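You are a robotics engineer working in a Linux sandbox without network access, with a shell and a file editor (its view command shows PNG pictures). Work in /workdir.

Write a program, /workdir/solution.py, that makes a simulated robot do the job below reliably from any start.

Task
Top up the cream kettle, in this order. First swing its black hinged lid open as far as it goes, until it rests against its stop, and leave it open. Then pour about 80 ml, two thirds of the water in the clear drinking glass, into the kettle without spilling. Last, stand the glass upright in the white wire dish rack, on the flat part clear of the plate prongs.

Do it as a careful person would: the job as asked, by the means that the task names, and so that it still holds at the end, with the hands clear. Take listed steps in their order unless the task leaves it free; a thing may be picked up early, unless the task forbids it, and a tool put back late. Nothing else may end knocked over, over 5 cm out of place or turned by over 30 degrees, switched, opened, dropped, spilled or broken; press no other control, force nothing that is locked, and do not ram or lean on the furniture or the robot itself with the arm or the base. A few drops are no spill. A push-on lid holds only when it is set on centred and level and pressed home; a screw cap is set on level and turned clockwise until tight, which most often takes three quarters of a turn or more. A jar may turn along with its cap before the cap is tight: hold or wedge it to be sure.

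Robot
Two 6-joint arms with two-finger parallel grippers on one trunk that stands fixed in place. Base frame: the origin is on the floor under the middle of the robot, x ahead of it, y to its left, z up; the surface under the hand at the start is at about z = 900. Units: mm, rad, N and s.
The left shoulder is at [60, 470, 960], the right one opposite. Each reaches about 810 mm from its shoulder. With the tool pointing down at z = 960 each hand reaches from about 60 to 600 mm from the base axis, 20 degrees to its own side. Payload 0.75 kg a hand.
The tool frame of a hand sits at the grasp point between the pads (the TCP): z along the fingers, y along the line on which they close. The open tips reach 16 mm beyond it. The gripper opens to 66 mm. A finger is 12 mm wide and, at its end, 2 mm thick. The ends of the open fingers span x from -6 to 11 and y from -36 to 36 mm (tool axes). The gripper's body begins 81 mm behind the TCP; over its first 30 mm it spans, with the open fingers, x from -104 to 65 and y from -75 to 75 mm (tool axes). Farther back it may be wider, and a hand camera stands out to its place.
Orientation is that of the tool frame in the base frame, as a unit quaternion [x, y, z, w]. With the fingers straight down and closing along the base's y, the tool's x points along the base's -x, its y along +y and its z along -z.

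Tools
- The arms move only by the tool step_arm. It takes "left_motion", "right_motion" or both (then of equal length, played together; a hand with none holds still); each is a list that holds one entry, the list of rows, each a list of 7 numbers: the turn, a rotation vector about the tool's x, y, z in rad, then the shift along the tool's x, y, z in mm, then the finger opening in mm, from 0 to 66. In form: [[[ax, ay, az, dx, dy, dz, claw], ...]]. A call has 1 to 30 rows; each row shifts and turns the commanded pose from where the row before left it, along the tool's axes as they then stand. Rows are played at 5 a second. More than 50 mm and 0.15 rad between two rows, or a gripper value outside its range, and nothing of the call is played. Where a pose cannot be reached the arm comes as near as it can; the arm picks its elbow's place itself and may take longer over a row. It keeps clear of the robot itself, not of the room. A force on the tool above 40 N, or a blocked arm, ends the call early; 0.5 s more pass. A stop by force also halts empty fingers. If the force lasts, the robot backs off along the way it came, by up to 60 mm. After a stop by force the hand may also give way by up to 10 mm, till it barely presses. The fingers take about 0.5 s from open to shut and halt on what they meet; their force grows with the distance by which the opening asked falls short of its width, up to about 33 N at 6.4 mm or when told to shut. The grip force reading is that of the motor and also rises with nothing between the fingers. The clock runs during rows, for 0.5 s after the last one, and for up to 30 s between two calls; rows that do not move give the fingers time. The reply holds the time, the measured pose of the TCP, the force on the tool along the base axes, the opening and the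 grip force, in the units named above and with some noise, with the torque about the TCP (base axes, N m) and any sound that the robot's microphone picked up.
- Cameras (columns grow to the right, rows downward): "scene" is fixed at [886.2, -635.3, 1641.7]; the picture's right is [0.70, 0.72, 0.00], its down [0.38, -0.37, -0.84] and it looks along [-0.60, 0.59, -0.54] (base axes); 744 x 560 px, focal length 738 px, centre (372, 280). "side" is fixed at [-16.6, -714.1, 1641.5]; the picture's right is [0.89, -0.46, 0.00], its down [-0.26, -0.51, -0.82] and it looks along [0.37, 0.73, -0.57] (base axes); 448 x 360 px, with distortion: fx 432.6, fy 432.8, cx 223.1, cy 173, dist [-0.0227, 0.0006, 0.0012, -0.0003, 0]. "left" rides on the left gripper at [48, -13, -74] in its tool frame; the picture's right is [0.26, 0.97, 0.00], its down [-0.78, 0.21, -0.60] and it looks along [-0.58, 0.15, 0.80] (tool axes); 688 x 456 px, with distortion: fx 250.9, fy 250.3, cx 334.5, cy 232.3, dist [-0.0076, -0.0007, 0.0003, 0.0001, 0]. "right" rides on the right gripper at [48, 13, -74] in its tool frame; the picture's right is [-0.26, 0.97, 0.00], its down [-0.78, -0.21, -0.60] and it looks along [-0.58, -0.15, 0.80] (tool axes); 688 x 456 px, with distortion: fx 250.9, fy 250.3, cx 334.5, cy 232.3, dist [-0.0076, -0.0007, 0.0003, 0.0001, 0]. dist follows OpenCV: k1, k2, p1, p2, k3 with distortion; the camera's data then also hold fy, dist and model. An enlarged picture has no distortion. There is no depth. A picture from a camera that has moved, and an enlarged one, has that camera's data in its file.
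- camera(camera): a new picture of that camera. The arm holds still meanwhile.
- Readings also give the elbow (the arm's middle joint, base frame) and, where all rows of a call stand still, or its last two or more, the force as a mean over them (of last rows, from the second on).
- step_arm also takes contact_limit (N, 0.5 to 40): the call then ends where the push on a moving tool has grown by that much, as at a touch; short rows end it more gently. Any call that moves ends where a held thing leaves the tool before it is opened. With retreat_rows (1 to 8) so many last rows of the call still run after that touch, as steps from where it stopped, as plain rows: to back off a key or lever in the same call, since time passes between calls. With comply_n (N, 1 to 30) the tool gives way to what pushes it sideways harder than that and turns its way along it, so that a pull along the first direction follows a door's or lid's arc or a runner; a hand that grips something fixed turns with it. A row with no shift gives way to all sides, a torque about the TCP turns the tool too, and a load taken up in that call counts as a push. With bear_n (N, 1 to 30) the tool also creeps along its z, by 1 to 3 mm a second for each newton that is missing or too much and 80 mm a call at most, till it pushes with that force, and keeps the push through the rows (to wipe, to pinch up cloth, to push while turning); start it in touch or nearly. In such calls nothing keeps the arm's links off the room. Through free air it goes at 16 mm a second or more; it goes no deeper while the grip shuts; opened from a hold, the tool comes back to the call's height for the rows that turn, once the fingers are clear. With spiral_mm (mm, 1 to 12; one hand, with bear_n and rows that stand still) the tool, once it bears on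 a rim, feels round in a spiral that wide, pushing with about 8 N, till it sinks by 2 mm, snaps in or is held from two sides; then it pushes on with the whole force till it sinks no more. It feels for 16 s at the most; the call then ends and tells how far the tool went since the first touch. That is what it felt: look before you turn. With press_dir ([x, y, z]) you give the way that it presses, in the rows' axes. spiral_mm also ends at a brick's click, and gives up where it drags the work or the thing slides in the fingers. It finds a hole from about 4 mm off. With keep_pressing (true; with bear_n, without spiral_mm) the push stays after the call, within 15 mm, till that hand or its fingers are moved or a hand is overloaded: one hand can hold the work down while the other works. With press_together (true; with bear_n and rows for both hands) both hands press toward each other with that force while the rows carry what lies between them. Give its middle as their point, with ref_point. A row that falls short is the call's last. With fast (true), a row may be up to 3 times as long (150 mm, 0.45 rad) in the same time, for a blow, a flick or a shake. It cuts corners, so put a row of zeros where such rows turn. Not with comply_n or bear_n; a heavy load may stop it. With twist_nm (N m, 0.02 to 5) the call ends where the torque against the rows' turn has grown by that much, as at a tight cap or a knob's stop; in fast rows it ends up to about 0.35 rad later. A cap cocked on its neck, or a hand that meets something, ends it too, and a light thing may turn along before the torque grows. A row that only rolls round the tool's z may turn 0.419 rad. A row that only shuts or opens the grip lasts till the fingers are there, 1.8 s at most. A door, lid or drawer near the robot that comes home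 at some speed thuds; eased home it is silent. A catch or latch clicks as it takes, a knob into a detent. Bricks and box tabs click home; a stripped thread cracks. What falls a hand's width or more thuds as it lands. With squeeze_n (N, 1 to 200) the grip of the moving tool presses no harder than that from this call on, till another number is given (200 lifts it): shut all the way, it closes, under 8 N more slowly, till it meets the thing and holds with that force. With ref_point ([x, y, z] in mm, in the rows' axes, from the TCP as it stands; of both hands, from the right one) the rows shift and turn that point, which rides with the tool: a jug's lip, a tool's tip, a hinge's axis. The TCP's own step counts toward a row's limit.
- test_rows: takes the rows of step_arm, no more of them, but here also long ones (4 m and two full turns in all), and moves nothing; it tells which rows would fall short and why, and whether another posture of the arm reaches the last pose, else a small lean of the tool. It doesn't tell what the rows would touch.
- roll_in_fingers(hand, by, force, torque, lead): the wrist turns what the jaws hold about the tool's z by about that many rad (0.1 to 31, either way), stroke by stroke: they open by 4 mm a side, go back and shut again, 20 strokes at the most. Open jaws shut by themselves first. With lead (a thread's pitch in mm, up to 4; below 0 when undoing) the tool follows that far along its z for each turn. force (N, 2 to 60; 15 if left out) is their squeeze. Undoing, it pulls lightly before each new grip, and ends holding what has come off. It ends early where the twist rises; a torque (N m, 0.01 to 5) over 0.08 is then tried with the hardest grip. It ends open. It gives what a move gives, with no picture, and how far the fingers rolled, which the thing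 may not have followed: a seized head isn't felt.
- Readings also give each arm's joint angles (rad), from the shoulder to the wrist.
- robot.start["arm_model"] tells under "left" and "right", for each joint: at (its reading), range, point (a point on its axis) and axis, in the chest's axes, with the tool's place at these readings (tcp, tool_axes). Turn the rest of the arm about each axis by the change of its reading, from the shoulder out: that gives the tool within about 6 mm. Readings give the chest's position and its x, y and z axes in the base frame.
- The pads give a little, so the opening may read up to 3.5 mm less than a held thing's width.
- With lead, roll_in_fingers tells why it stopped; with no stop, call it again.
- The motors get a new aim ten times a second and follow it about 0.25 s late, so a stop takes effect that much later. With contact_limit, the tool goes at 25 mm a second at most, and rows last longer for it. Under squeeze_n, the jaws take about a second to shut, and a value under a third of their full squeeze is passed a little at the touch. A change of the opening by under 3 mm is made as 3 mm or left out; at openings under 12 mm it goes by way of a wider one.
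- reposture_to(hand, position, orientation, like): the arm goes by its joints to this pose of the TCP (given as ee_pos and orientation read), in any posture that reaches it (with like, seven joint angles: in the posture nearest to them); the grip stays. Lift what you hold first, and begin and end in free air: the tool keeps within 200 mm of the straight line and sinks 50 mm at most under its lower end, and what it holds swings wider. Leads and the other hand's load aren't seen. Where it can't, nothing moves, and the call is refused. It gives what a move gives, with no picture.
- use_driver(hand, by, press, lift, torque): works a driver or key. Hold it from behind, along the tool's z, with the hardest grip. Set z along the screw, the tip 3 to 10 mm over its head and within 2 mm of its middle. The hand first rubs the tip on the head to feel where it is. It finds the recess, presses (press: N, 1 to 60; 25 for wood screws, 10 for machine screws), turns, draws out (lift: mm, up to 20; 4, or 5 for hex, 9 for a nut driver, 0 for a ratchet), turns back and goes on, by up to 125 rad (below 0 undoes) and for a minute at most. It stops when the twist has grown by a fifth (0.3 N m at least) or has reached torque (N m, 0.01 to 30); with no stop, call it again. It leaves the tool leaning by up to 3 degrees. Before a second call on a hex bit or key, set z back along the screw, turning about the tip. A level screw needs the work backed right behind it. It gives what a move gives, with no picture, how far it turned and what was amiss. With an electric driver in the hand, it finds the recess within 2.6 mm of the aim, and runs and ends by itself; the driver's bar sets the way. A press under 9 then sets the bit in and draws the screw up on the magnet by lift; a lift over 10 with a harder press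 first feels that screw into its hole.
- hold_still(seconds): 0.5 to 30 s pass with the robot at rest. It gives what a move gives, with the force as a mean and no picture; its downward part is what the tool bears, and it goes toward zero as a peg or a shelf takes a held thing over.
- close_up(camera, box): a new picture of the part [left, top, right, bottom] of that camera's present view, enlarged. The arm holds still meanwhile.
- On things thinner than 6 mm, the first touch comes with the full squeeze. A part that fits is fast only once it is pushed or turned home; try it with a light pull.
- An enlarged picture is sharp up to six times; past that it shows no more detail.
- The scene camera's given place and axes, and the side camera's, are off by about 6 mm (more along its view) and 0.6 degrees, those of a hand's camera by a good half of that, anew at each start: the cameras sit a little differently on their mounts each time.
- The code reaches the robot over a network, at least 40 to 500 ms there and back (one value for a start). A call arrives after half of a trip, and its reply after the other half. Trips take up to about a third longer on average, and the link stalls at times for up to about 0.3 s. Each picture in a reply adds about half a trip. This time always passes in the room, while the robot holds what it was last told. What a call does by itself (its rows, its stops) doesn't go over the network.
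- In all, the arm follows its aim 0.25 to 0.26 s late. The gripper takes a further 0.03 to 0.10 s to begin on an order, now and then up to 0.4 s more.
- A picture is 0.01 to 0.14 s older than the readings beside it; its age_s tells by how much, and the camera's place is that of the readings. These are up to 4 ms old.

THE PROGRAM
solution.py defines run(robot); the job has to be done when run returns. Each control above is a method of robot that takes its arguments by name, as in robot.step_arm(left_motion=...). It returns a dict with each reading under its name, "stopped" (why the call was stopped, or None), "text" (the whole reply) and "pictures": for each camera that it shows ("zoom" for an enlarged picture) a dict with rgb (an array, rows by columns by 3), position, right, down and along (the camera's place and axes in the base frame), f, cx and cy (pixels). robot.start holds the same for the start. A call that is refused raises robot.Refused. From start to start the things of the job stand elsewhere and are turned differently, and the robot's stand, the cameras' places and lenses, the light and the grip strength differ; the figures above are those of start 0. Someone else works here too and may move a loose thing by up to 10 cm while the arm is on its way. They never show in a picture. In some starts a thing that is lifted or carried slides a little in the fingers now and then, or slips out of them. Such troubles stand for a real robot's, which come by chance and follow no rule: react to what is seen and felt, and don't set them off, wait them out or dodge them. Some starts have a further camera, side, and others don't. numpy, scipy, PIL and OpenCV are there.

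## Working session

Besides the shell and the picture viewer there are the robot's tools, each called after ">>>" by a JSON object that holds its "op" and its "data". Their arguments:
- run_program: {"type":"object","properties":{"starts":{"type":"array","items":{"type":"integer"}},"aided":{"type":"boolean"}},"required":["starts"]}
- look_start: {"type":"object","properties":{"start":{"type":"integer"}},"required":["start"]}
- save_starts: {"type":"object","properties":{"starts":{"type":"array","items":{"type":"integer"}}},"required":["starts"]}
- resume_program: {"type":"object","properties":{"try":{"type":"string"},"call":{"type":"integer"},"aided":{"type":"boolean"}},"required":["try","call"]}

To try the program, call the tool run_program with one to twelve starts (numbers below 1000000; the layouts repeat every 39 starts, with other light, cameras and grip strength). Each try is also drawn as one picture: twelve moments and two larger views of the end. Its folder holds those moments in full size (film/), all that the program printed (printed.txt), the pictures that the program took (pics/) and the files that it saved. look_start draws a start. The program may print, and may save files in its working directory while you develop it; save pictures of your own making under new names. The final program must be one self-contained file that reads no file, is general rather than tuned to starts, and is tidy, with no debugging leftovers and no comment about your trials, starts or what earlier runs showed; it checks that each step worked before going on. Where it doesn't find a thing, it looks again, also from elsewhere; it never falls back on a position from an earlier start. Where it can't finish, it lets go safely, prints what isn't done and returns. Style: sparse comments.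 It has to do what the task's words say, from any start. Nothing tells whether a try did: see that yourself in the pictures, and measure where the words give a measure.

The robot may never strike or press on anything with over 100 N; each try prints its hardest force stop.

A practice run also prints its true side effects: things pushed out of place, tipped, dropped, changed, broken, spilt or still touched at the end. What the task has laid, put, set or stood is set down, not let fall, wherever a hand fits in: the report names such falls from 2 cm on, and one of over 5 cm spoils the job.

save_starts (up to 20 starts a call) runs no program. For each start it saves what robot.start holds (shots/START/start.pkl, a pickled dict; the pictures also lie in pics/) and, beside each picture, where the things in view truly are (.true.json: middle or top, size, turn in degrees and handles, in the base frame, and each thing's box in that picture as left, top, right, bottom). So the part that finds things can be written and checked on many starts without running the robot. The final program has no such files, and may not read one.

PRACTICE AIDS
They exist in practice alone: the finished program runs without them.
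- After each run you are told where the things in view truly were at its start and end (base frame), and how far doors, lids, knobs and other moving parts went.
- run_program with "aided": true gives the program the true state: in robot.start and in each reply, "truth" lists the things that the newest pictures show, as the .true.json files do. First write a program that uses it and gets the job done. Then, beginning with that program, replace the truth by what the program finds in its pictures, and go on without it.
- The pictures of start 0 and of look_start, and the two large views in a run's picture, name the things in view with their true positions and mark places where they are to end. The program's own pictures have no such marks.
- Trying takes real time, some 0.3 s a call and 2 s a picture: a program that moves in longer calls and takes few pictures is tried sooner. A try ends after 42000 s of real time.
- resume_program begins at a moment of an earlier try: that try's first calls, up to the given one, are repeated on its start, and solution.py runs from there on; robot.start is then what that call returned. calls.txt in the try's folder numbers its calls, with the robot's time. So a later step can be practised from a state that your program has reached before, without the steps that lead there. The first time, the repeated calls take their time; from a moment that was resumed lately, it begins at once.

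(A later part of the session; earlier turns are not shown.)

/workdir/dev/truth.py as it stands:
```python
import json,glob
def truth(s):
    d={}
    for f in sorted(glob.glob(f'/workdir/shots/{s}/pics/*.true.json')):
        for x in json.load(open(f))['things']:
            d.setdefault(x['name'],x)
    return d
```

View /workdir/dev/m0.png

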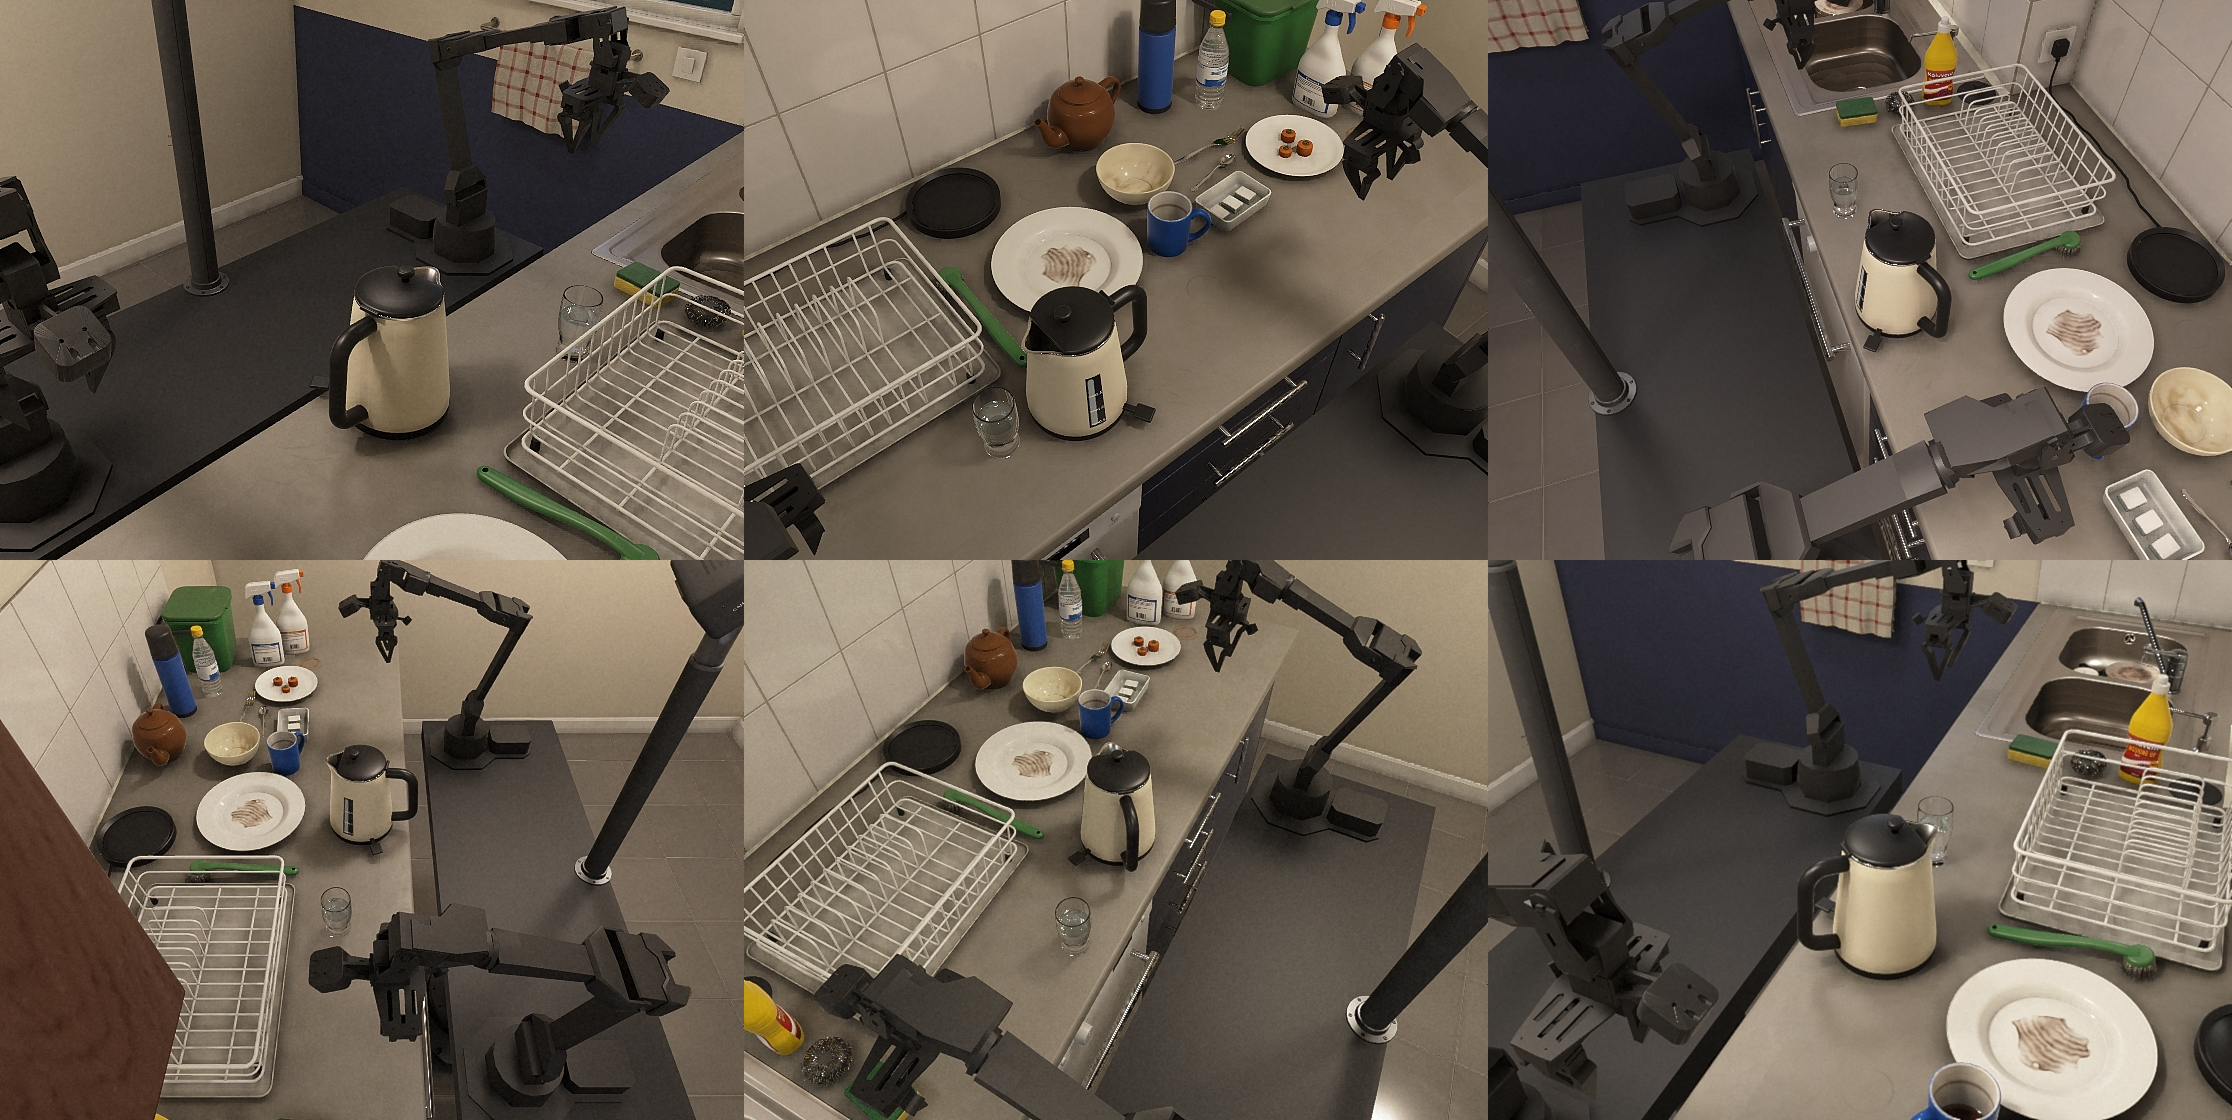

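View /workdir/dev/m6.png

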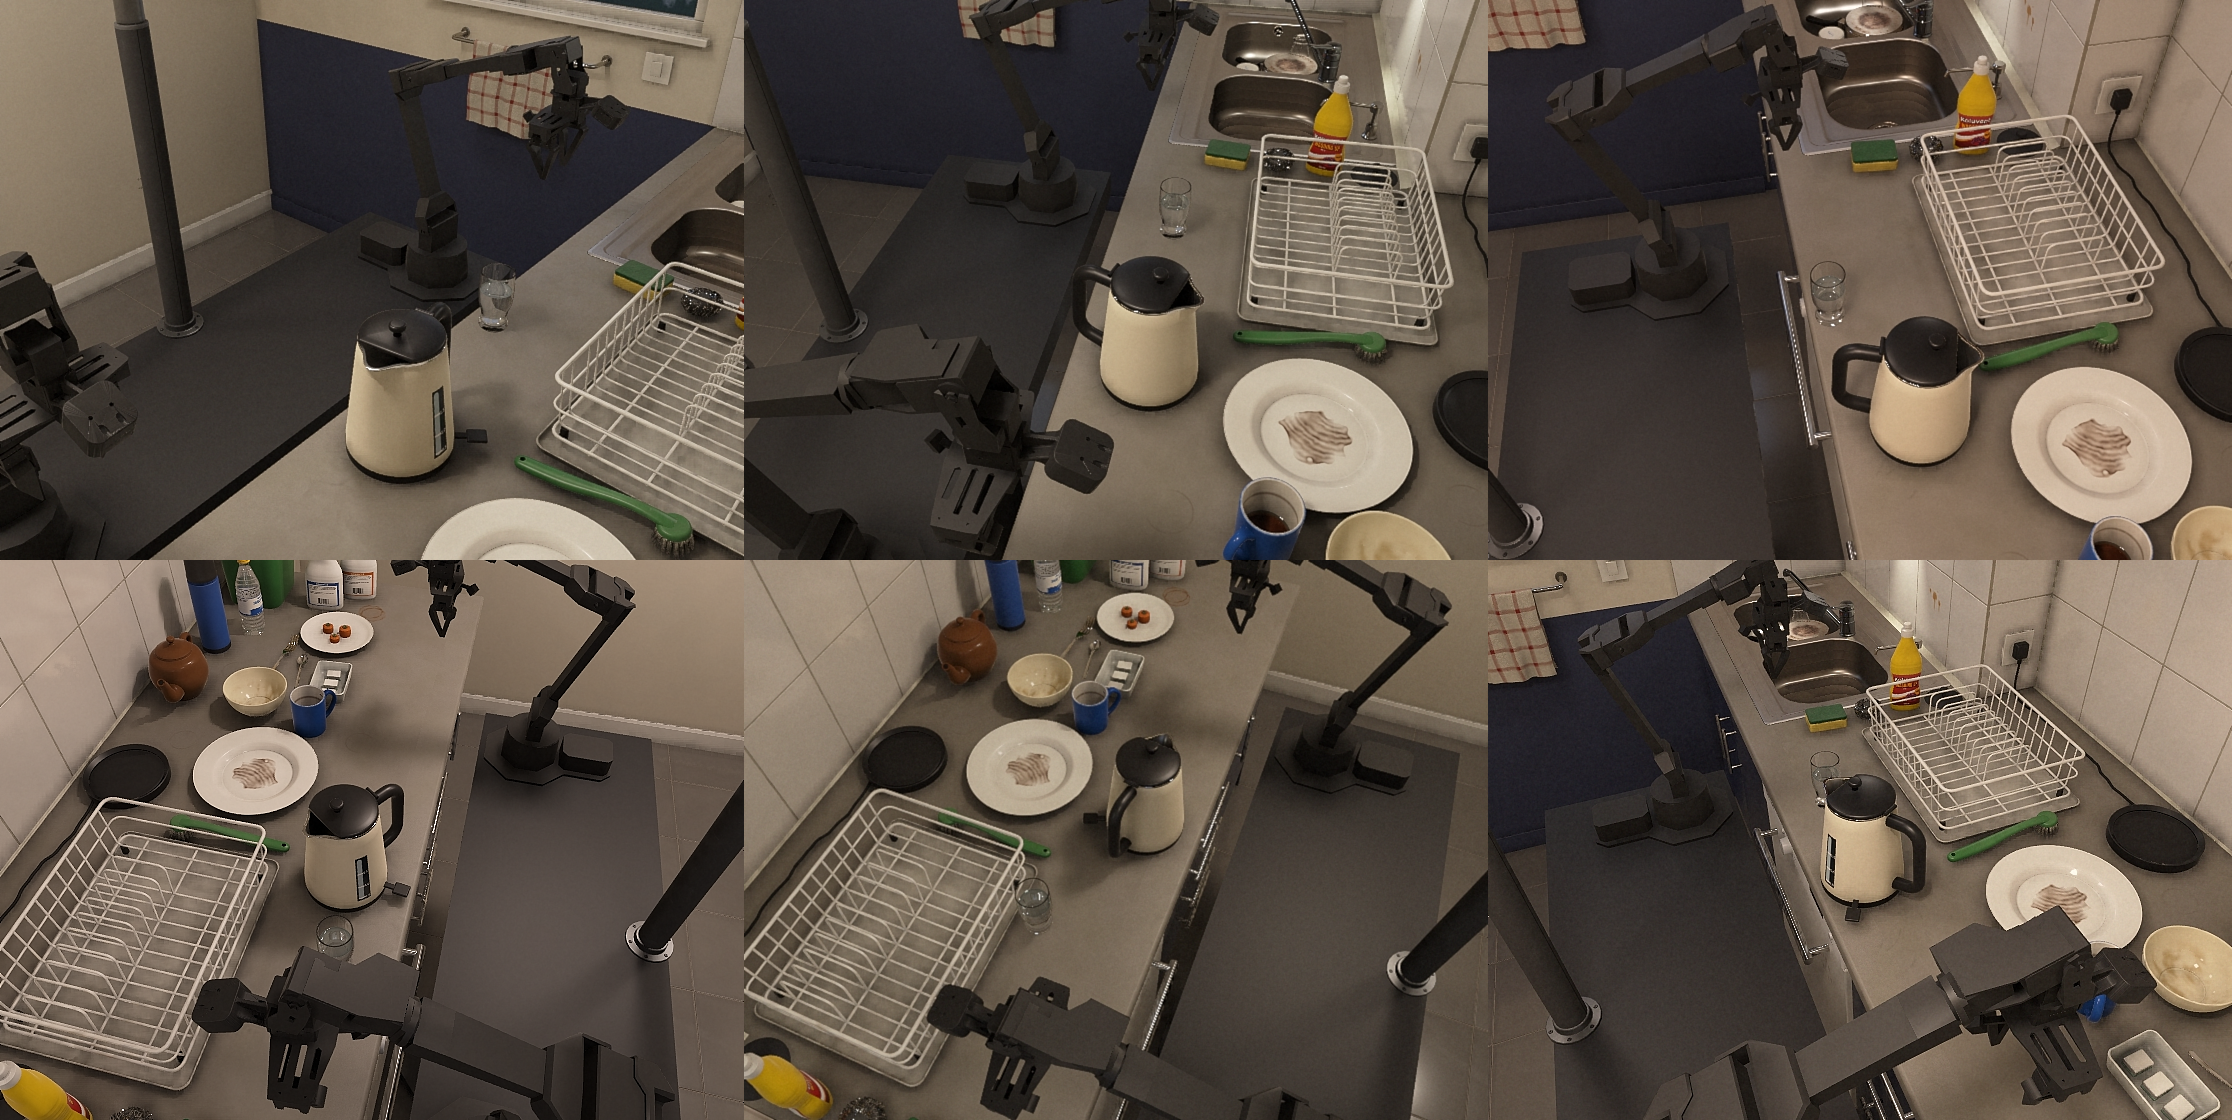

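View /workdir/dev/m12.png

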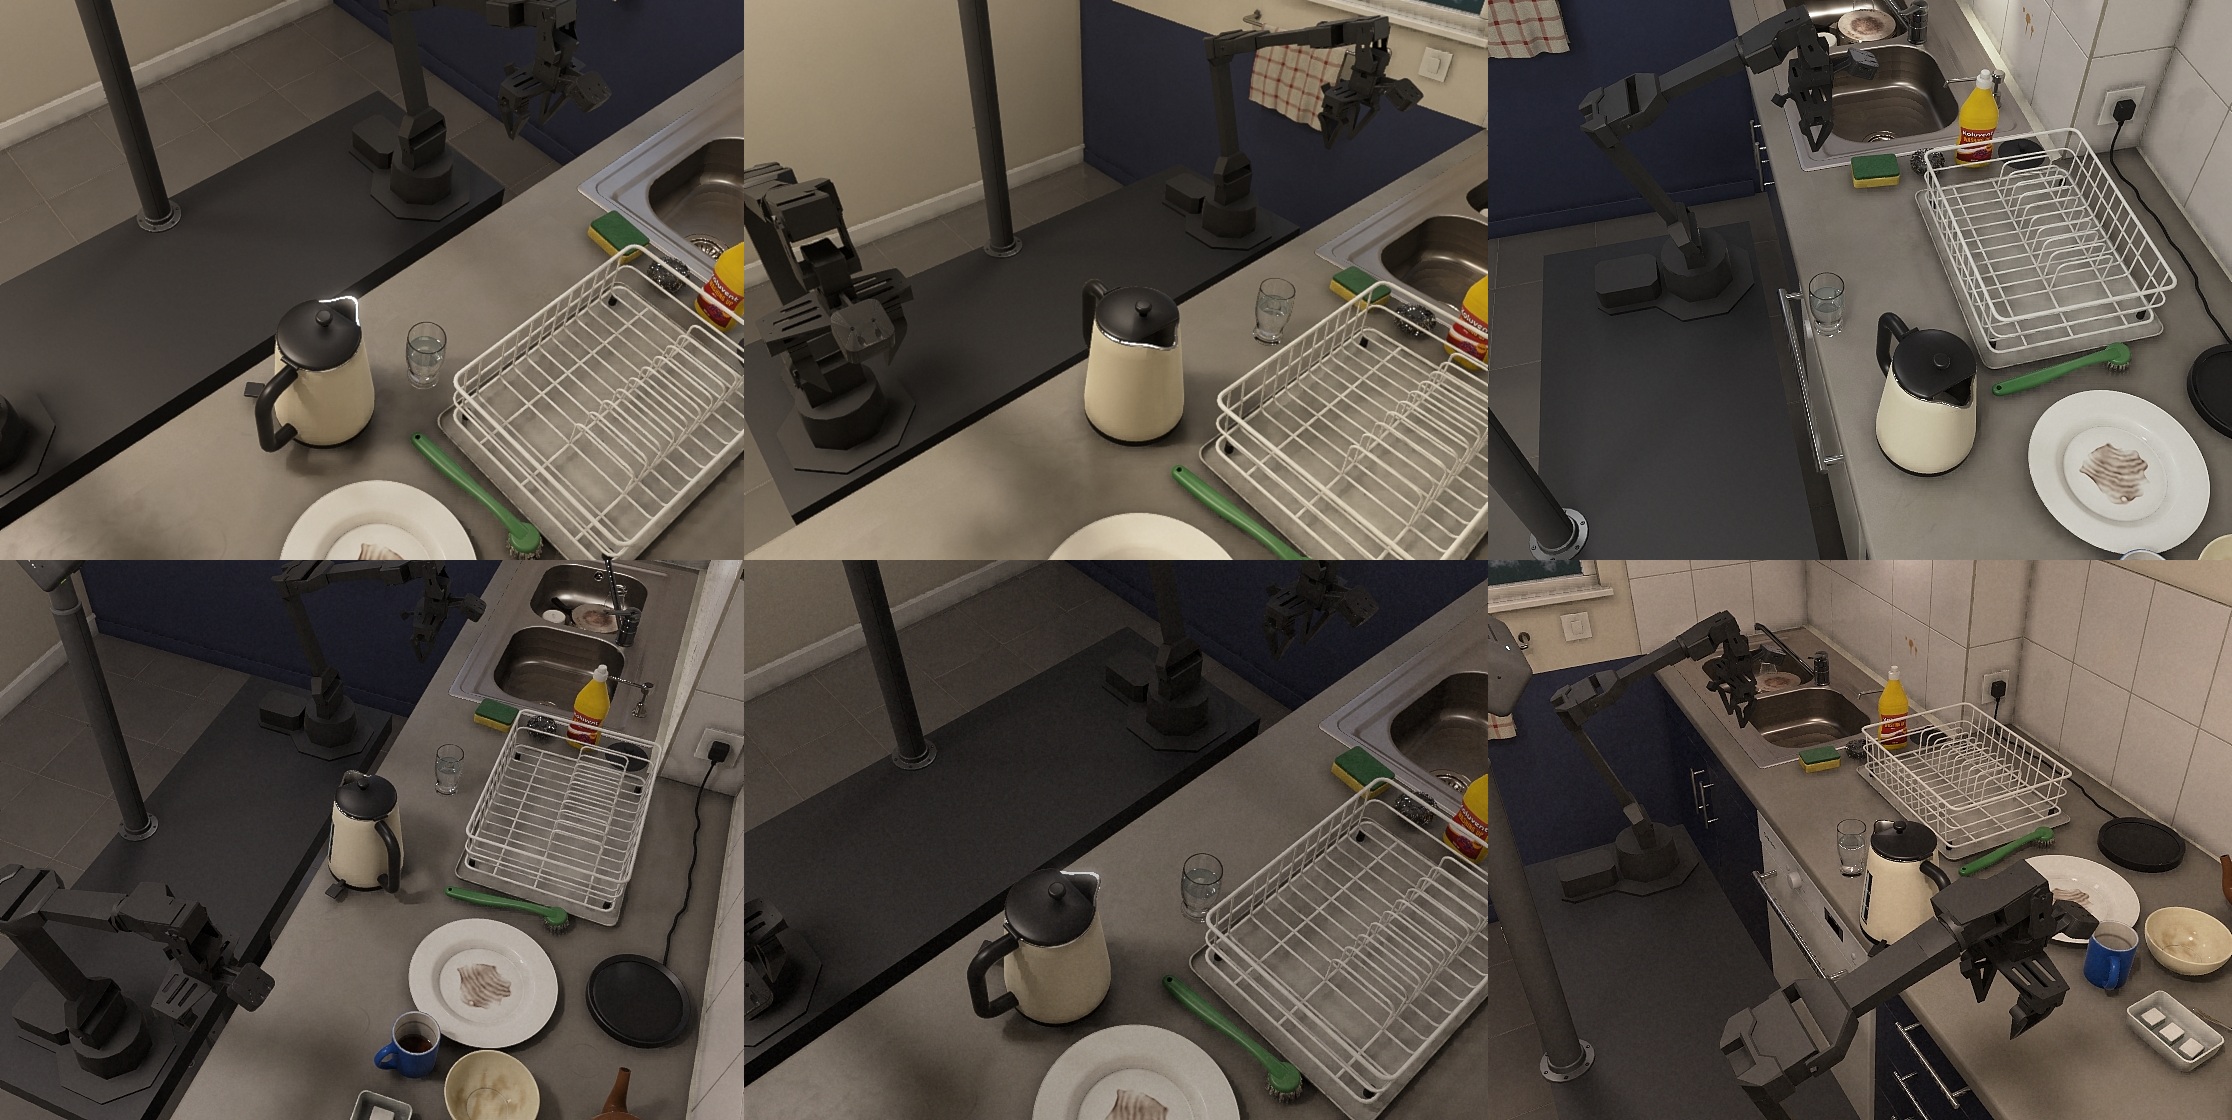

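```bash
cd /workdir
cat > dev/lib.py <<'E'
import numpy as np, time, pickle
from scipy.spatial.transform import Rotation as Rot
def rv(v): return Rot.from_rotvec(v).as_matrix()
def logR(R): return Rot.from_matrix(R).as_rotvec()
def unit(v): v=np.asarray(v,float); return v/np.linalg.norm(v)
def Rz(a): return rv([0,0,a])
def Ry(a): return rv([0,a,0])
def Rx(a): return rv([a,0,0])
def toolR(az,pitch,roll=0):
    return Rz(az)@Ry(np.pi/2+pitch)@Rz(np.pi+roll)@np.diag([1,1,1.])
E
python3 -c "
import sys; sys.path.insert(0,'dev')
from lib import *
print(toolR(0,np.pi/2).round(2)); print((Ry(np.pi)).round(2))
import pickle
s=pickle.load(open('shots/0/start.pkl','rb'))
print(Rot.from_quat(s['left_orientation']).as_matrix().round(2))
"
```

```text
[[ 1.  0.  0.]
 [ 0. -1.  0.]
 [ 0.  0. -1.]]
[[-1.  0.  0.]
 [ 0.  1.  0.]
 [-0.  0. -1.]]
[[-1.   -0.   -0.01]
 [-0.    1.   -0.  ]
 [ 0.01  0.   -1.  ]]
```

```bash
cd /workdir; cat > dev/lib.py <<'E'
import numpy as np, time, pickle
from scipy.spatial.transform import Rotation as Rot
np.set_printoptions(precision=2,suppress=True,linewidth=160)
def rv(v): return Rot.from_rotvec(v).as_matrix()
def logR(R): return Rot.from_matrix(R).as_rotvec()
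def unit(v): v=np.asarray(v,float); return v/np.linalg.norm(v)
def Rz(a): return rv([0,0,a])
def Ry(a): return rv([0,a,0])
def Rx(a): return rv([a,0,0])
def toolR(az,pitch,roll=0):
    return Rz(az)@Ry(np.pi/2+pitch)@Rz(roll)
class Arm:
    def __init__(s,robot,side):
        s.robot=robot; s.side=side; s.read(robot.start); s.cp=s.p.copy(); s.cR=s.R.copy(); s.grip=66.
    def read(s,r):
        s.r=r
        s.p=np.array(r[s.side+'_ee_pos'],float); s.R=Rot.from_quat(r[s.side+'_orientation']).as_matrix()
        s.q=np.array(r[s.side+'_joint angles']); s.w=r[s.side+'_gripper_width']; s.F=np.array(r[s.side+'_wrist_force'])
    def rows(s,poses,grip=None,mm=30,rad=0.12):
        if grip is not None: s.grip=grip
        rows=[]; p,R=s.cp,s.cR
        for P,Q in poses:
            w=logR(R.T@Q); n=int(max(1,np.ceil(np.linalg.norm(P-p)/mm),np.ceil(np.linalg.norm(w)/rad)))
            d=(P-p)/n
            for i in range(n):
                rows.append([*(w/n),*(R.T@d),s.grip]); R=R@rv(w/n); p=p+d
        s.cp,s.cR=p,R
        return [[float(x) for x in r] for r in rows]
    def go(s,poses,grip=None,mm=30,rad=0.12,**kw):
        rows=s.rows(poses,grip,mm,rad)
        for i in range(0,len(rows),30):
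            r=s.robot.step_arm(**{s.side+'_motion':[rows[i:i+30]]},**kw); s.read(r)
            if r['stopped']: print('STOP',r['stopped']); break
        print(s.side,'t',r['time_s'],'cmd',s.cp,'err',s.p-s.cp,'rot',np.degrees(logR(s.R@s.cR.T)),'F',s.F,'w',s.w,'q',s.q)
        return r
def tr(r):
    t=r['truth']
    if isinstance(t,dict): t=t['things']
    return {x['name']:x for x in t}
def proj(p,X):
    d=np.asarray(X,float)-p['position']; z=d@p['along']
    return np.stack([p['cx']+p['f']*(d@p['right'])/z,p['cy']+p['f']*(d@p['down'])/z],-1)
E
cat > dev/e1.py <<'E'
def run(robot):
    print([a for a in dir(robot) if not a.startswith('_')])
    T=tr(robot.start)
    sc=robot.start['pictures']['scene']
    for c,h in ((T['kettle']['centre'],110),(T['kettle lid']['centre'],62),(T['drinking glass']['centre'],62)):
        u=proj(sc,c); r=robot.close_up(camera='scene',box=[int(u[0]-h),int(u[1]-h),int(u[0]+h),int(u[1]+h)])
    print(r['text']); print({k:(v if k!='rgb' else v.shape) for k,v in r['pictures']['zoom'].items()})
    L=Arm(robot,'left'); Rr=Arm(robot,'right')
    lid=np.array(T['kettle lid']['centre']); g=np.array(T['drinking glass']['centre'])
    az=np.arctan2(lid[1]+470,lid[0]-60)
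    r=Rr.go([(np.array([300,-470,1250.]),toolR(0,np.radians(80))),(lid+[0,0,130]-90*np.array([np.cos(az),np.sin(az),0]),toolR(az,np.radians(70)))])
    print(r['text']); print(list(r['pictures']), r['truth'])
    r=robot.camera(camera='right')
    r=robot.close_up(camera='right',box=[230,130,460,360])
    r=Rr.go([(Rr.cp,Rr.cR)]*2)
    r=Rr.go([(Rr.cp,Rr.cR)]*2)
    r=robot.camera(camera='scene')
    az=np.arctan2(g[1]-470,g[0]-60); d=np.array([np.cos(az),np.sin(az),0])
    r=L.go([(g+[0,0,110]-110*d,toolR(az,np.radians(60)))])
    r=robot.camera(camera='left')
    r=L.go([(g+[0,0,70]-80*d,toolR(az,np.radians(35)))])
    r=robot.camera(camera='left')
    r=robot.camera(camera='scene')
    r=L.go([(g+[0,0,140]-80*d,toolR(az,np.radians(35)))])
    r=L.go([(L.cp,toolR(az,np.radians(35),np.pi*0.5)),(L.cp,toolR(az,np.radians(35),np.pi*0.95))])
    r=robot.camera(camera='left')
    r=robot.camera(camera='scene')
E
cat dev/lib.py dev/e1.py > solution.py
```

```text
(no output)
```

>>> {"op": "run_program", "data": {"starts": [0], "aided": true}}

```text
start 0: the program ran to its end; ended at 24 s after 18 calls; force stops 0; side effects: kettle lid was not taken as far as it goes; picture: runs/003_start0/film.png
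truly, at the start (base frame, mm): kettle lid middle [340.0, -34.0, 1099.0], turned to -0.0 degrees (shut 0.0, open 82.0); drinking glass middle [456.0, 257.0, 956.0], turned 162.0 degrees; kettle middle [342.0, -62.0, 998.0], turned -84.0 degrees; rack top [595.0, 210.0, 928.0], turned -90.0 degrees; sponge middle [450.0, 505.0, 916.0]; mug middle [565.0, -425.0, 947.0], turned -130.0 degrees; steel scourer middle [563.0, 506.0, 915.0]; dishwasher tablet middle [567.0, -532.0, 911.0], turned -86.0 degrees; dishwasher tablet middle [570.0, -570.0, 911.0], turned -83.0 degrees; tablet dish middle [570.0, -570.0, 917.0], turned -86.0 degrees; dishwasher tablet middle [573.0, -608.0, 911.0], turned -80.0 degrees; washing-up liquid middle [665.0, 505.0, 1012.0], turned -15.0 degrees; top kitchen unit drawer middle [484.0, -353.0, 772.0], slid to 0.0 (shut 0.0, open 460.0); kettle switch middle [249.0, -96.0, 922.0], turned to -0.0 degrees (shut 0.0, open 14.0); dishwasher program dial middle [255.0, 240.0, 777.0], turned to 0.0 degrees (shut 0.0, open 240.0)
truly, at the end (base frame, mm): kettle lid middle [340.0, -34.0, 1099.0], turned to -0.0 degrees (shut 0.0, open 82.0); drinking glass middle [456.0, 257.0, 956.0], turned 162.0 degrees; kettle middle [342.0, -62.0, 998.0], turned -84.0 degrees; rack top [595.0, 210.0, 928.0], turned -90.0 degrees; sponge middle [450.0, 505.0, 916.0]; kettle switch middle [249.0, -96.0, 922.0], turned to -0.0 degrees (shut 0.0, open 14.0); steel scourer middle [563.0, 506.0, 915.0]; dish rack middle [678.0, 210.0, 966.0], turned -90.0 degrees; dishwasher program dial middle [255.0, 240.0, 777.0], turned to 0.0 degrees (shut 0.0, open 240.0); drip tray middle [678.0, 210.0, 906.0], turned -90.0 degrees; washing-up liquid middle [665.0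, 505.0, 1012.0], turned -15.0 degrees
truly, parts that move: kettle lid turns from 0 (shut) to 82 (open) degrees: -0 at the start, -0 to -0 on the way, -0 at the end; top kitchen unit drawer slides from 0 (shut) to 460 (open) mm: 0 at the start, 0 to 0 on the way, 0 at the end; kettle switch turns from 0 (shut) to 14 (open) degrees: -0 at the start, -0 to -0 on the way, -0 at the end; dishwasher program dial turns from 0 (shut) to 240 (open) degrees: 0 at the start, 0 to 0 on the way, 0 at the end
340.0, -34.0, 1099.0], 'handles': [[338.0, -18.0, 1122.0]], 'moves': 'turns', 'axis': [0.99, 0.1, 0.0], 'pivot': [345.0, -92.0, 1099.0], 'now': -0.0, 'shut_open': [0.0, 82.0]}, {'name': 'drinking glass', 'centre': [456.0, 257.0, 956.0], 'size': [59.0, 58.0, 112.0], 'yaw': 162.0, 'tilt': 0, 'foot_top_z': [900.0, 1012.0]}, {'name': 'kettle', 'centre': [342.0, -62.0, 998.0], 'size': [219.0, 156.0, 196.0], 'yaw': -84.0, 'tilt': 0, 'foot_top_z': [900.0, 1096.0], 'handles': [[352.0, -155.0, 1013.0]]}, {'name': 'rack', 'top': [595.0, 210.0, 928.0], 'size': [380.0, 134.0], 'yaw': -90.0}, {'name': 'sponge', 'centre': [450.0, 505.0, 916.0], 'corners': [[498.0, 530.0, 903.0], [409.0, 539.0, 903.0], [402.0, 480.0, 903.0], [491.0, 471.0, 929.0]], 'top_z': 932.0}, {'name': 'kettle switch', 'centre': [249.0, -96.0, 922.0], 'handles': [[245.0, -99.0, 926.0]], 'moves': 'turns', 'axis': [0.58, -0.81, 0.0], 'pivot': [280.0, -73.0, 922.0], 'now': -0.0, 'shut_open': [0.0, 14.0]}, {'name': 'steel scourer', 'centre': [563.0, 506.0, 915.0], 'corners': [[593.0, 502.0, 914.0], [571.0, 534.0, 914.0], [535.0, 510.0, 917.0], [559.0, 476.0, 919.0]], 'top_z': 931.0}, {'name': 'washing-up liquid', 'centre': [665.0, 505.0, 1012.0], 'size': [78.0, 50.0, 225.0], 'yaw': -15.0, 'tilt': 0, 'foot_top_z': [900.0, 1125.0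]}, {'name': 'dishwasher program dial', 'centre': [255.0, 240.0, 777.0], 'handles': [[252.0, 240.0, 777.0]], 'moves': 'turns', 'axis': [1.0, 0.0, 0.0], 'pivot': [266.0, 240.0, 777.0], 'now': 0.0, 'shut_open': [0.0, 240.0]}]
right t 8.0 cmd [ 291.37 -109.73 1229.  ] err [-0.17 -0.67 -0.8 ] rot [-0.67 -0.15 -0.4 ] F [ -8.1 -15.1 -17.5] w 65.9 q [ 1.    0.19  0.    0.76 -0.01  1.85  0.  ]
right t 9.2 cmd [ 291.37 -109.73 1229.  ] err [-0.17 -0.57 -0.6 ] rot [-0.52 -0.19 -0.39] F [ -7.9 -13.5 -15.6] w 65.9 q [ 1.    0.19  0.    0.76 -0.01  1.85  0.  ]
left t 12.0 cmd [ 359.12  309.11 1066.  ] err [-0.72  1.69  5.3 ] rot [-0.09 -0.31  0.59] F [0.9 1.1 7.6] w 65.9 q [ 0.49 -0.4   0.    2.02 -0.01  0.99  0.01]
left t 14.2 cmd [ 385.55  294.9  1026.  ] err [ 0.15  0.5  -1.5 ] rot [0.79 0.46 0.17] F [ 7.  -3.9  4. ] w 65.9 q [ 0.5  -0.42  0.    2.39 -0.04  0.23  0.04]
left t 16.7 cmd [ 385.55  294.9  1096.  ] err [ -0.05   0.   -11.7 ] rot [ 1.17  1.1  -0.  ] F [ 3.2  0.9 -9.3] w 65.9 q [ 0.5  -0.48  0.    2.22 -0.02  0.47  0.02]
left t 22.8 cmd [ 385.55  294.9  1096.  ] err [ 0.25 -0.4  -8.  ] rot [ 0.82  1.06 -0.11] F [ 2.1 -3.7 -5. ] w 65.9 q [ 0.49 -0.48  0.    2.21  0.    0.47 -2.99]
```

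```bash
cd /workdir; ls runs/003_start0 runs/003_start0/pics runs/003_start0/film; cat runs/003_start0/calls.txt | cut -c1-150; cut -c1-420 runs/003_start0/printed.txt | head -50; cat runs/003_start0/pics/001*.json | cut -c1-900
```

```text
runs/003_start0:
calls.txt
film
film.png
pics
printed.txt
solution.py

runs/003_start0/film:
00_0s.png
01_6s.png
02_6s.png
03_10s.png
04_10s.png
05_15s.png
06_15s.png
07_23s.png
08_23s.png
09_24s.png
10_24s.png
11_24s.png

runs/003_start0/pics:
000_left.json
000_left.png
000_right.json
000_right.png
000_scene.json
000_scene.png
000_side.json
000_side.png
001_zoom.json
001_zoom.png
002_zoom.json
002_zoom.png
003_zoom.json
003_zoom.png
006_right.json
006_right.png
007_zoom.json
007_zoom.png
010_scene.json
010_scene.png
012_left.json
012_left.png
014_left.json
014_left.png
015_scene.json
015_scene.png
019_left.json
019_left.png
020_scene.json
020_scene.png
1 0.2 s close_up
2 0.8 s close_up
3 1.3 s close_up
4 5.7 s step_arm
5 6.1 s camera
6 6.6 s close_up
7 8.0 s step_arm
8 9.2 s step_arm
9 9.6 s camera
10 12.0 s step_arm
11 12.3 s camera
12 14.2 s step_arm
13 14.6 s camera
14 15.1 s camera
15 16.7 s step_arm
16 22.8 s step_arm
17 23.1 s camera
18 23.6 s camera
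['Refused', 'start']
4.52 times; it has an f, cx and cy of its own
{'position': array([ 886.2, -635.3, 1641.7]), 'right': array([0.7 , 0.72, 0.  ]), 'down': array([ 0.38, -0.37, -0.84]), 'along': array([-0.6 ,  0.59, -0.54]), 'f': 3332.0, 'cx': -603.5, 'cy': 49.7, 'age_s': 0.025, 'rgb': (560, 744, 3)}
right t 5.7 cmd [ 291.37 -109.73 1229.  ] err [-0.17 -1.67 -1.  ] rot [-0.72 -0.02 -0.54] F [-10.  -15.5 -20.8] w 65.9 q [ 1.    0.19  0.    0.77 -0.01  1.85  0.01]
time_s: 5.7
left_ee_pos: [300.0, 469.5, 1157.6]
left_orientation: [-0.001, 1.0, 0.0, -0.004]
left_wrist_force: [1.9, -0.1, 2.1]
left_moment: [0.02, 0.05, -0.02]
left_gripper_width: 65.9
left_finger_force: 0.0
left_joint angles: [0.002, -0.337, 0.0, 1.587, 0.0, 1.901, 0.002]
left_elbow: [17.0, 470.1, 1263.0]
right_ee_pos: [291.2, -111.4, 1228.0]
right_orientation: [-0.469, 0.867, 0.077, 0.15]
right_wrist_force: [-10.0, -15.5, -20.8]
right_moment: [0.21, -0.21, -0.08]
right_gripper_width: 65.9
right_finger_force: 0.1
right_joint angles: [1.004, 0.19, 0.0, 0.766, -0.012, 1.847, 0.005]
right_elbow: [122.1, -373.2, 1243.0]
right joints allow a turn about the tool's z of: [2.967, -2.967]
chest position: [-0.1, 0.1, 960.0]
chest axes: [[1.0, 0.0, 0.0], [0.0, 1.0, 0.0], [0.0, 0.0, 1.0]]
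[] [{'name': 'kettle lid', 'centre': [340.0, -34.0, 1099.0], 'handles': [[338.0, -18.0, 1122.0]], 'moves': 'turns', 'axis': [0.99, 0.1, 0.0], 'pivot': [345.0, -92.0, 1099.0], 'now': -0.0, 'shut_open': [0.0, 82.0]}, {'name': 'drinking glass', 'centre': [456.0, 257.0, 956.0], 'size': [59.0, 58.0, 112.0], 'yaw': 162.0, 'tilt': 0, 'foot_top_z': [900.0, 1012.0]}, {'name': 'kettle', 'centre': [342.0, -62.0, 998.0], 'size':
right t 8.0 cmd [ 291.37 -109.73 1229.  ] err [-0.17 -0.67 -0.8 ] rot [-0.67 -0.15 -0.4 ] F [ -8.1 -15.1 -17.5] w 65.9 q [ 1.    0.19  0.    0.76 -0.01  1.85  0.  ]
right t 9.2 cmd [ 291.37 -109.73 1229.  ] err [-0.17 -0.57 -0.6 ] rot [-0.52 -0.19 -0.39] F [ -7.9 -13.5 -15.6] w 65.9 q [ 1.    0.19  0.    0.76 -0.01  1.85  0.  ]
left t 12.0 cmd [ 359.12  309.11 1066.  ] err [-0.72  1.69  5.3 ] rot [-0.09 -0.31  0.59] F [0.9 1.1 7.6] w 65.9 q [ 0.49 -0.4   0.    2.02 -0.01  0.99  0.01]
left t 14.2 cmd [ 385.55  294.9  1026.  ] err [ 0.15  0.5  -1.5 ] rot [0.79 0.46 0.17] F [ 7.  -3.9  4. ] w 65.9 q [ 0.5  -0.42  0.    2.39 -0.04  0.23  0.04]
left t 16.7 cmd [ 385.55  294.9  1096.  ] err [ -0.05   0.   -11.7 ] rot [ 1.17  1.1  -0.  ] F [ 3.2  0.9 -9.3] w 65.9 q [ 0.5  -0.48  0.    2.22 -0.02  0.47  0.02]
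left t 22.8 cmd [ 385.55  294.9  1096.  ] err [ 0.25 -0.4  -8.  ] rot [ 0.82  1.06 -0.11] F [ 2.1 -3.7 -5. ] w 65.9 q [ 0.49 -0.48  0.    2.21  0.    0.47 -2.99]
{"position": [886.2, -635.3, 1641.7], "right": [0.6986, 0.7155, 0.0], "down": [0.3829, -0.3739, -0.8447], "along": [-0.6045, 0.5901, -0.5352], "f": 1878.0, "cx": 318.5, "cy": 56.0, "age_s": 0.033}
```

```bash
cd /workdir; cat > dev/mont.py <<'E'
import sys
from PIL import Image
def mont(files,out,cols=3,w=None):
    ims=[Image.open(f).convert('RGB') if isinstance(f,str) else Image.fromarray(f) for f in files]
    if w: ims=[i.resize((w,int(i.height*w/i.width)),Image.LANCZOS) for i in ims]
    W=max(i.width for i in ims);H=max(i.height for i in ims)
    rows=(len(ims)+cols-1)//cols
    m=Image.new('RGB',(W*min(cols,len(ims)),H*rows))
    for k,i in enumerate(ims): m.paste(i,((k%cols)*W,(k//cols)*H))
    m.save(out)
if __name__=='__main__':
    mont(sys.argv[4:],sys.argv[1],int(sys.argv[2]),int(sys.argv[3]) or None)
E
P=runs/003_start0/pics; python3 dev/mont.py dev/v.png 3 0 $P/002_zoom.png $P/003_zoom.png $P/007_zoom.png $P/006_right.png $P/014_left.png $P/019_left.png
```

```text
(no output)
```

View /workdir/dev/v.png

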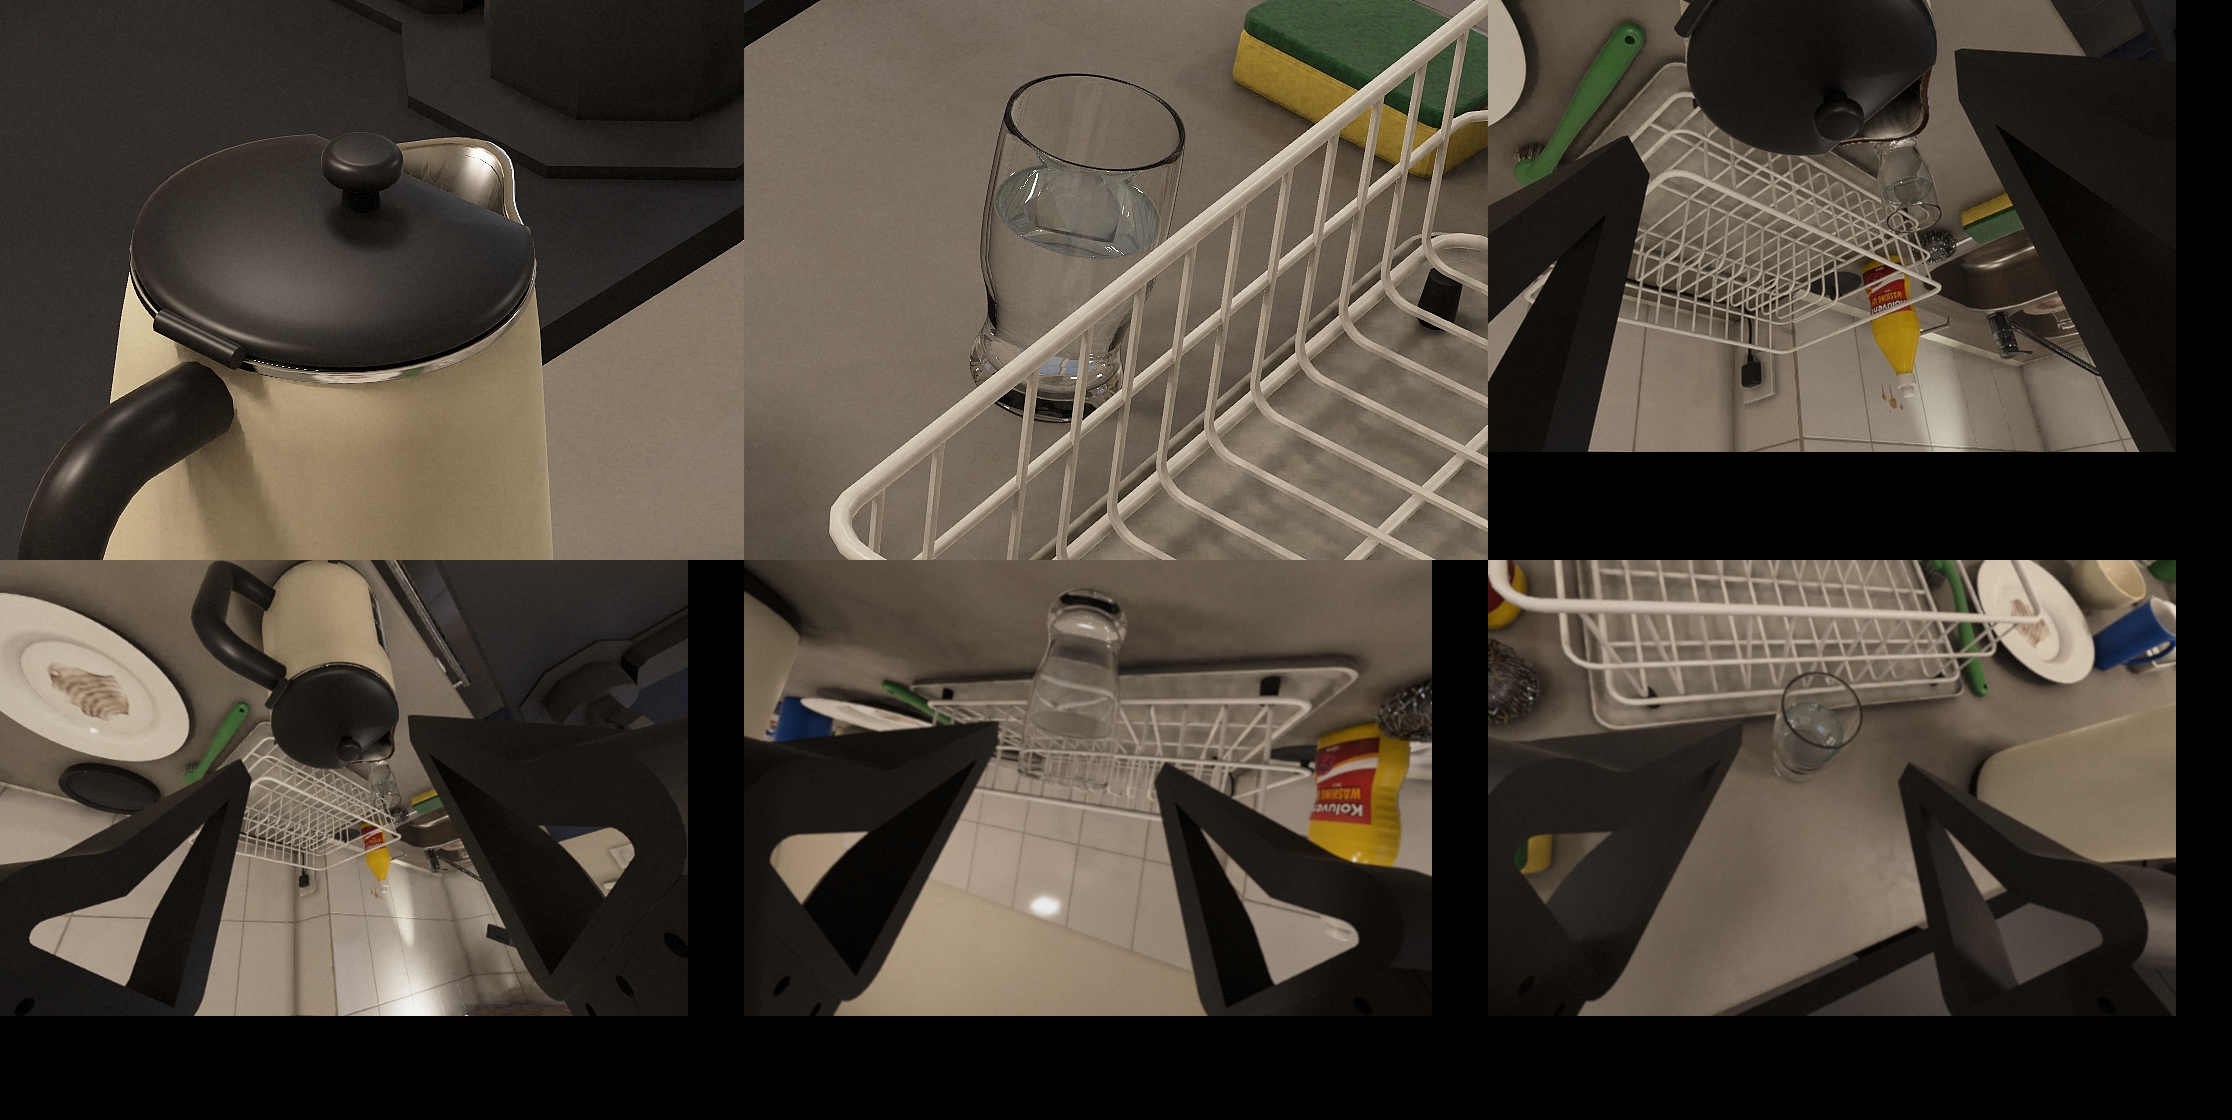

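```bash
cd /workdir; cat > dev/e2.py <<'E'
def zoom(robot,sc,c,h,cam='scene'):
    u=proj(sc,c); H,W=sc['rgb'].shape[:2]
    hw=h*W/H
    u[0]=np.clip(u[0],hw,W-hw); u[1]=np.clip(u[1],h,H-h)
    return robot.close_up(camera=cam,box=[int(u[0]-hw),int(u[1]-h),int(u[0]+hw),int(u[1]+h)])
def run(robot):
    T=tr(robot.start)
    sc=robot.start['pictures']['scene']
    lid=np.array(T['kettle lid']['centre']); g=np.array(T['drinking glass']['centre'])
    k=sc['f']/np.linalg.norm(lid-sc['position'])
    zoom(robot,sc,lid-[0,0,90],150*k); zoom(robot,sc,lid+[0,0,5],max(47,70*k)); zoom(robot,sc,g,47); zoom(robot,sc,[678,210,966],230*k)
    log=[]
    L=Arm(robot,'left'); Rr=Arm(robot,'right')
    for A,y0 in ((Rr,-470),(L,470)):
        az=np.arctan2(lid[1]-y0,lid[0]-60); d=np.array([np.cos(az),np.sin(az),0])
        A.go([(np.array([300,y0,1260.]),toolR(0,np.radians(80)))])
        for off,pitch,roll,yaw in (([-150,130],85,0,0),([-90,110],70,0,0),([-60,70],55,0,0),([-60,110],50,60,0),([-60,110],50,-60,0),([-60,120],50,0,30),([-60,120],50,0,-30),([-150,130],85,0,0)):
            A.go([(lid+off[0]*d+[0,0,off[1]],toolR(az+np.radians(yaw),np.radians(pitch),np.radians(roll)))])
            r=robot.camera(camera=A.side); log.append((A.side,A.cp,A.cR,r))
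        A.go([(np.array([300,y0,1260.]),toolR(0,np.radians(80)))])
    for p,az,pitch,roll in (([400,330,1200],-20,90,0),([450,300,1150],-20,75,0),([520,300,1150],-20,65,0),([400,330,1150],-20,50,0),([400,330,1150],-20,50,70),([400,330,1150],-20,50,-70)):
        L.go([(np.array(p,float),toolR(np.radians(az),np.radians(pitch),np.radians(roll)))])
        r=robot.camera(camera='left'); log.append(('left',L.cp,L.cR,r))
    pickle.dump((T,log),open('log.pkl','wb'))
E
cat dev/lib.py dev/e2.py > solution.py
```

```text
(no output)
```

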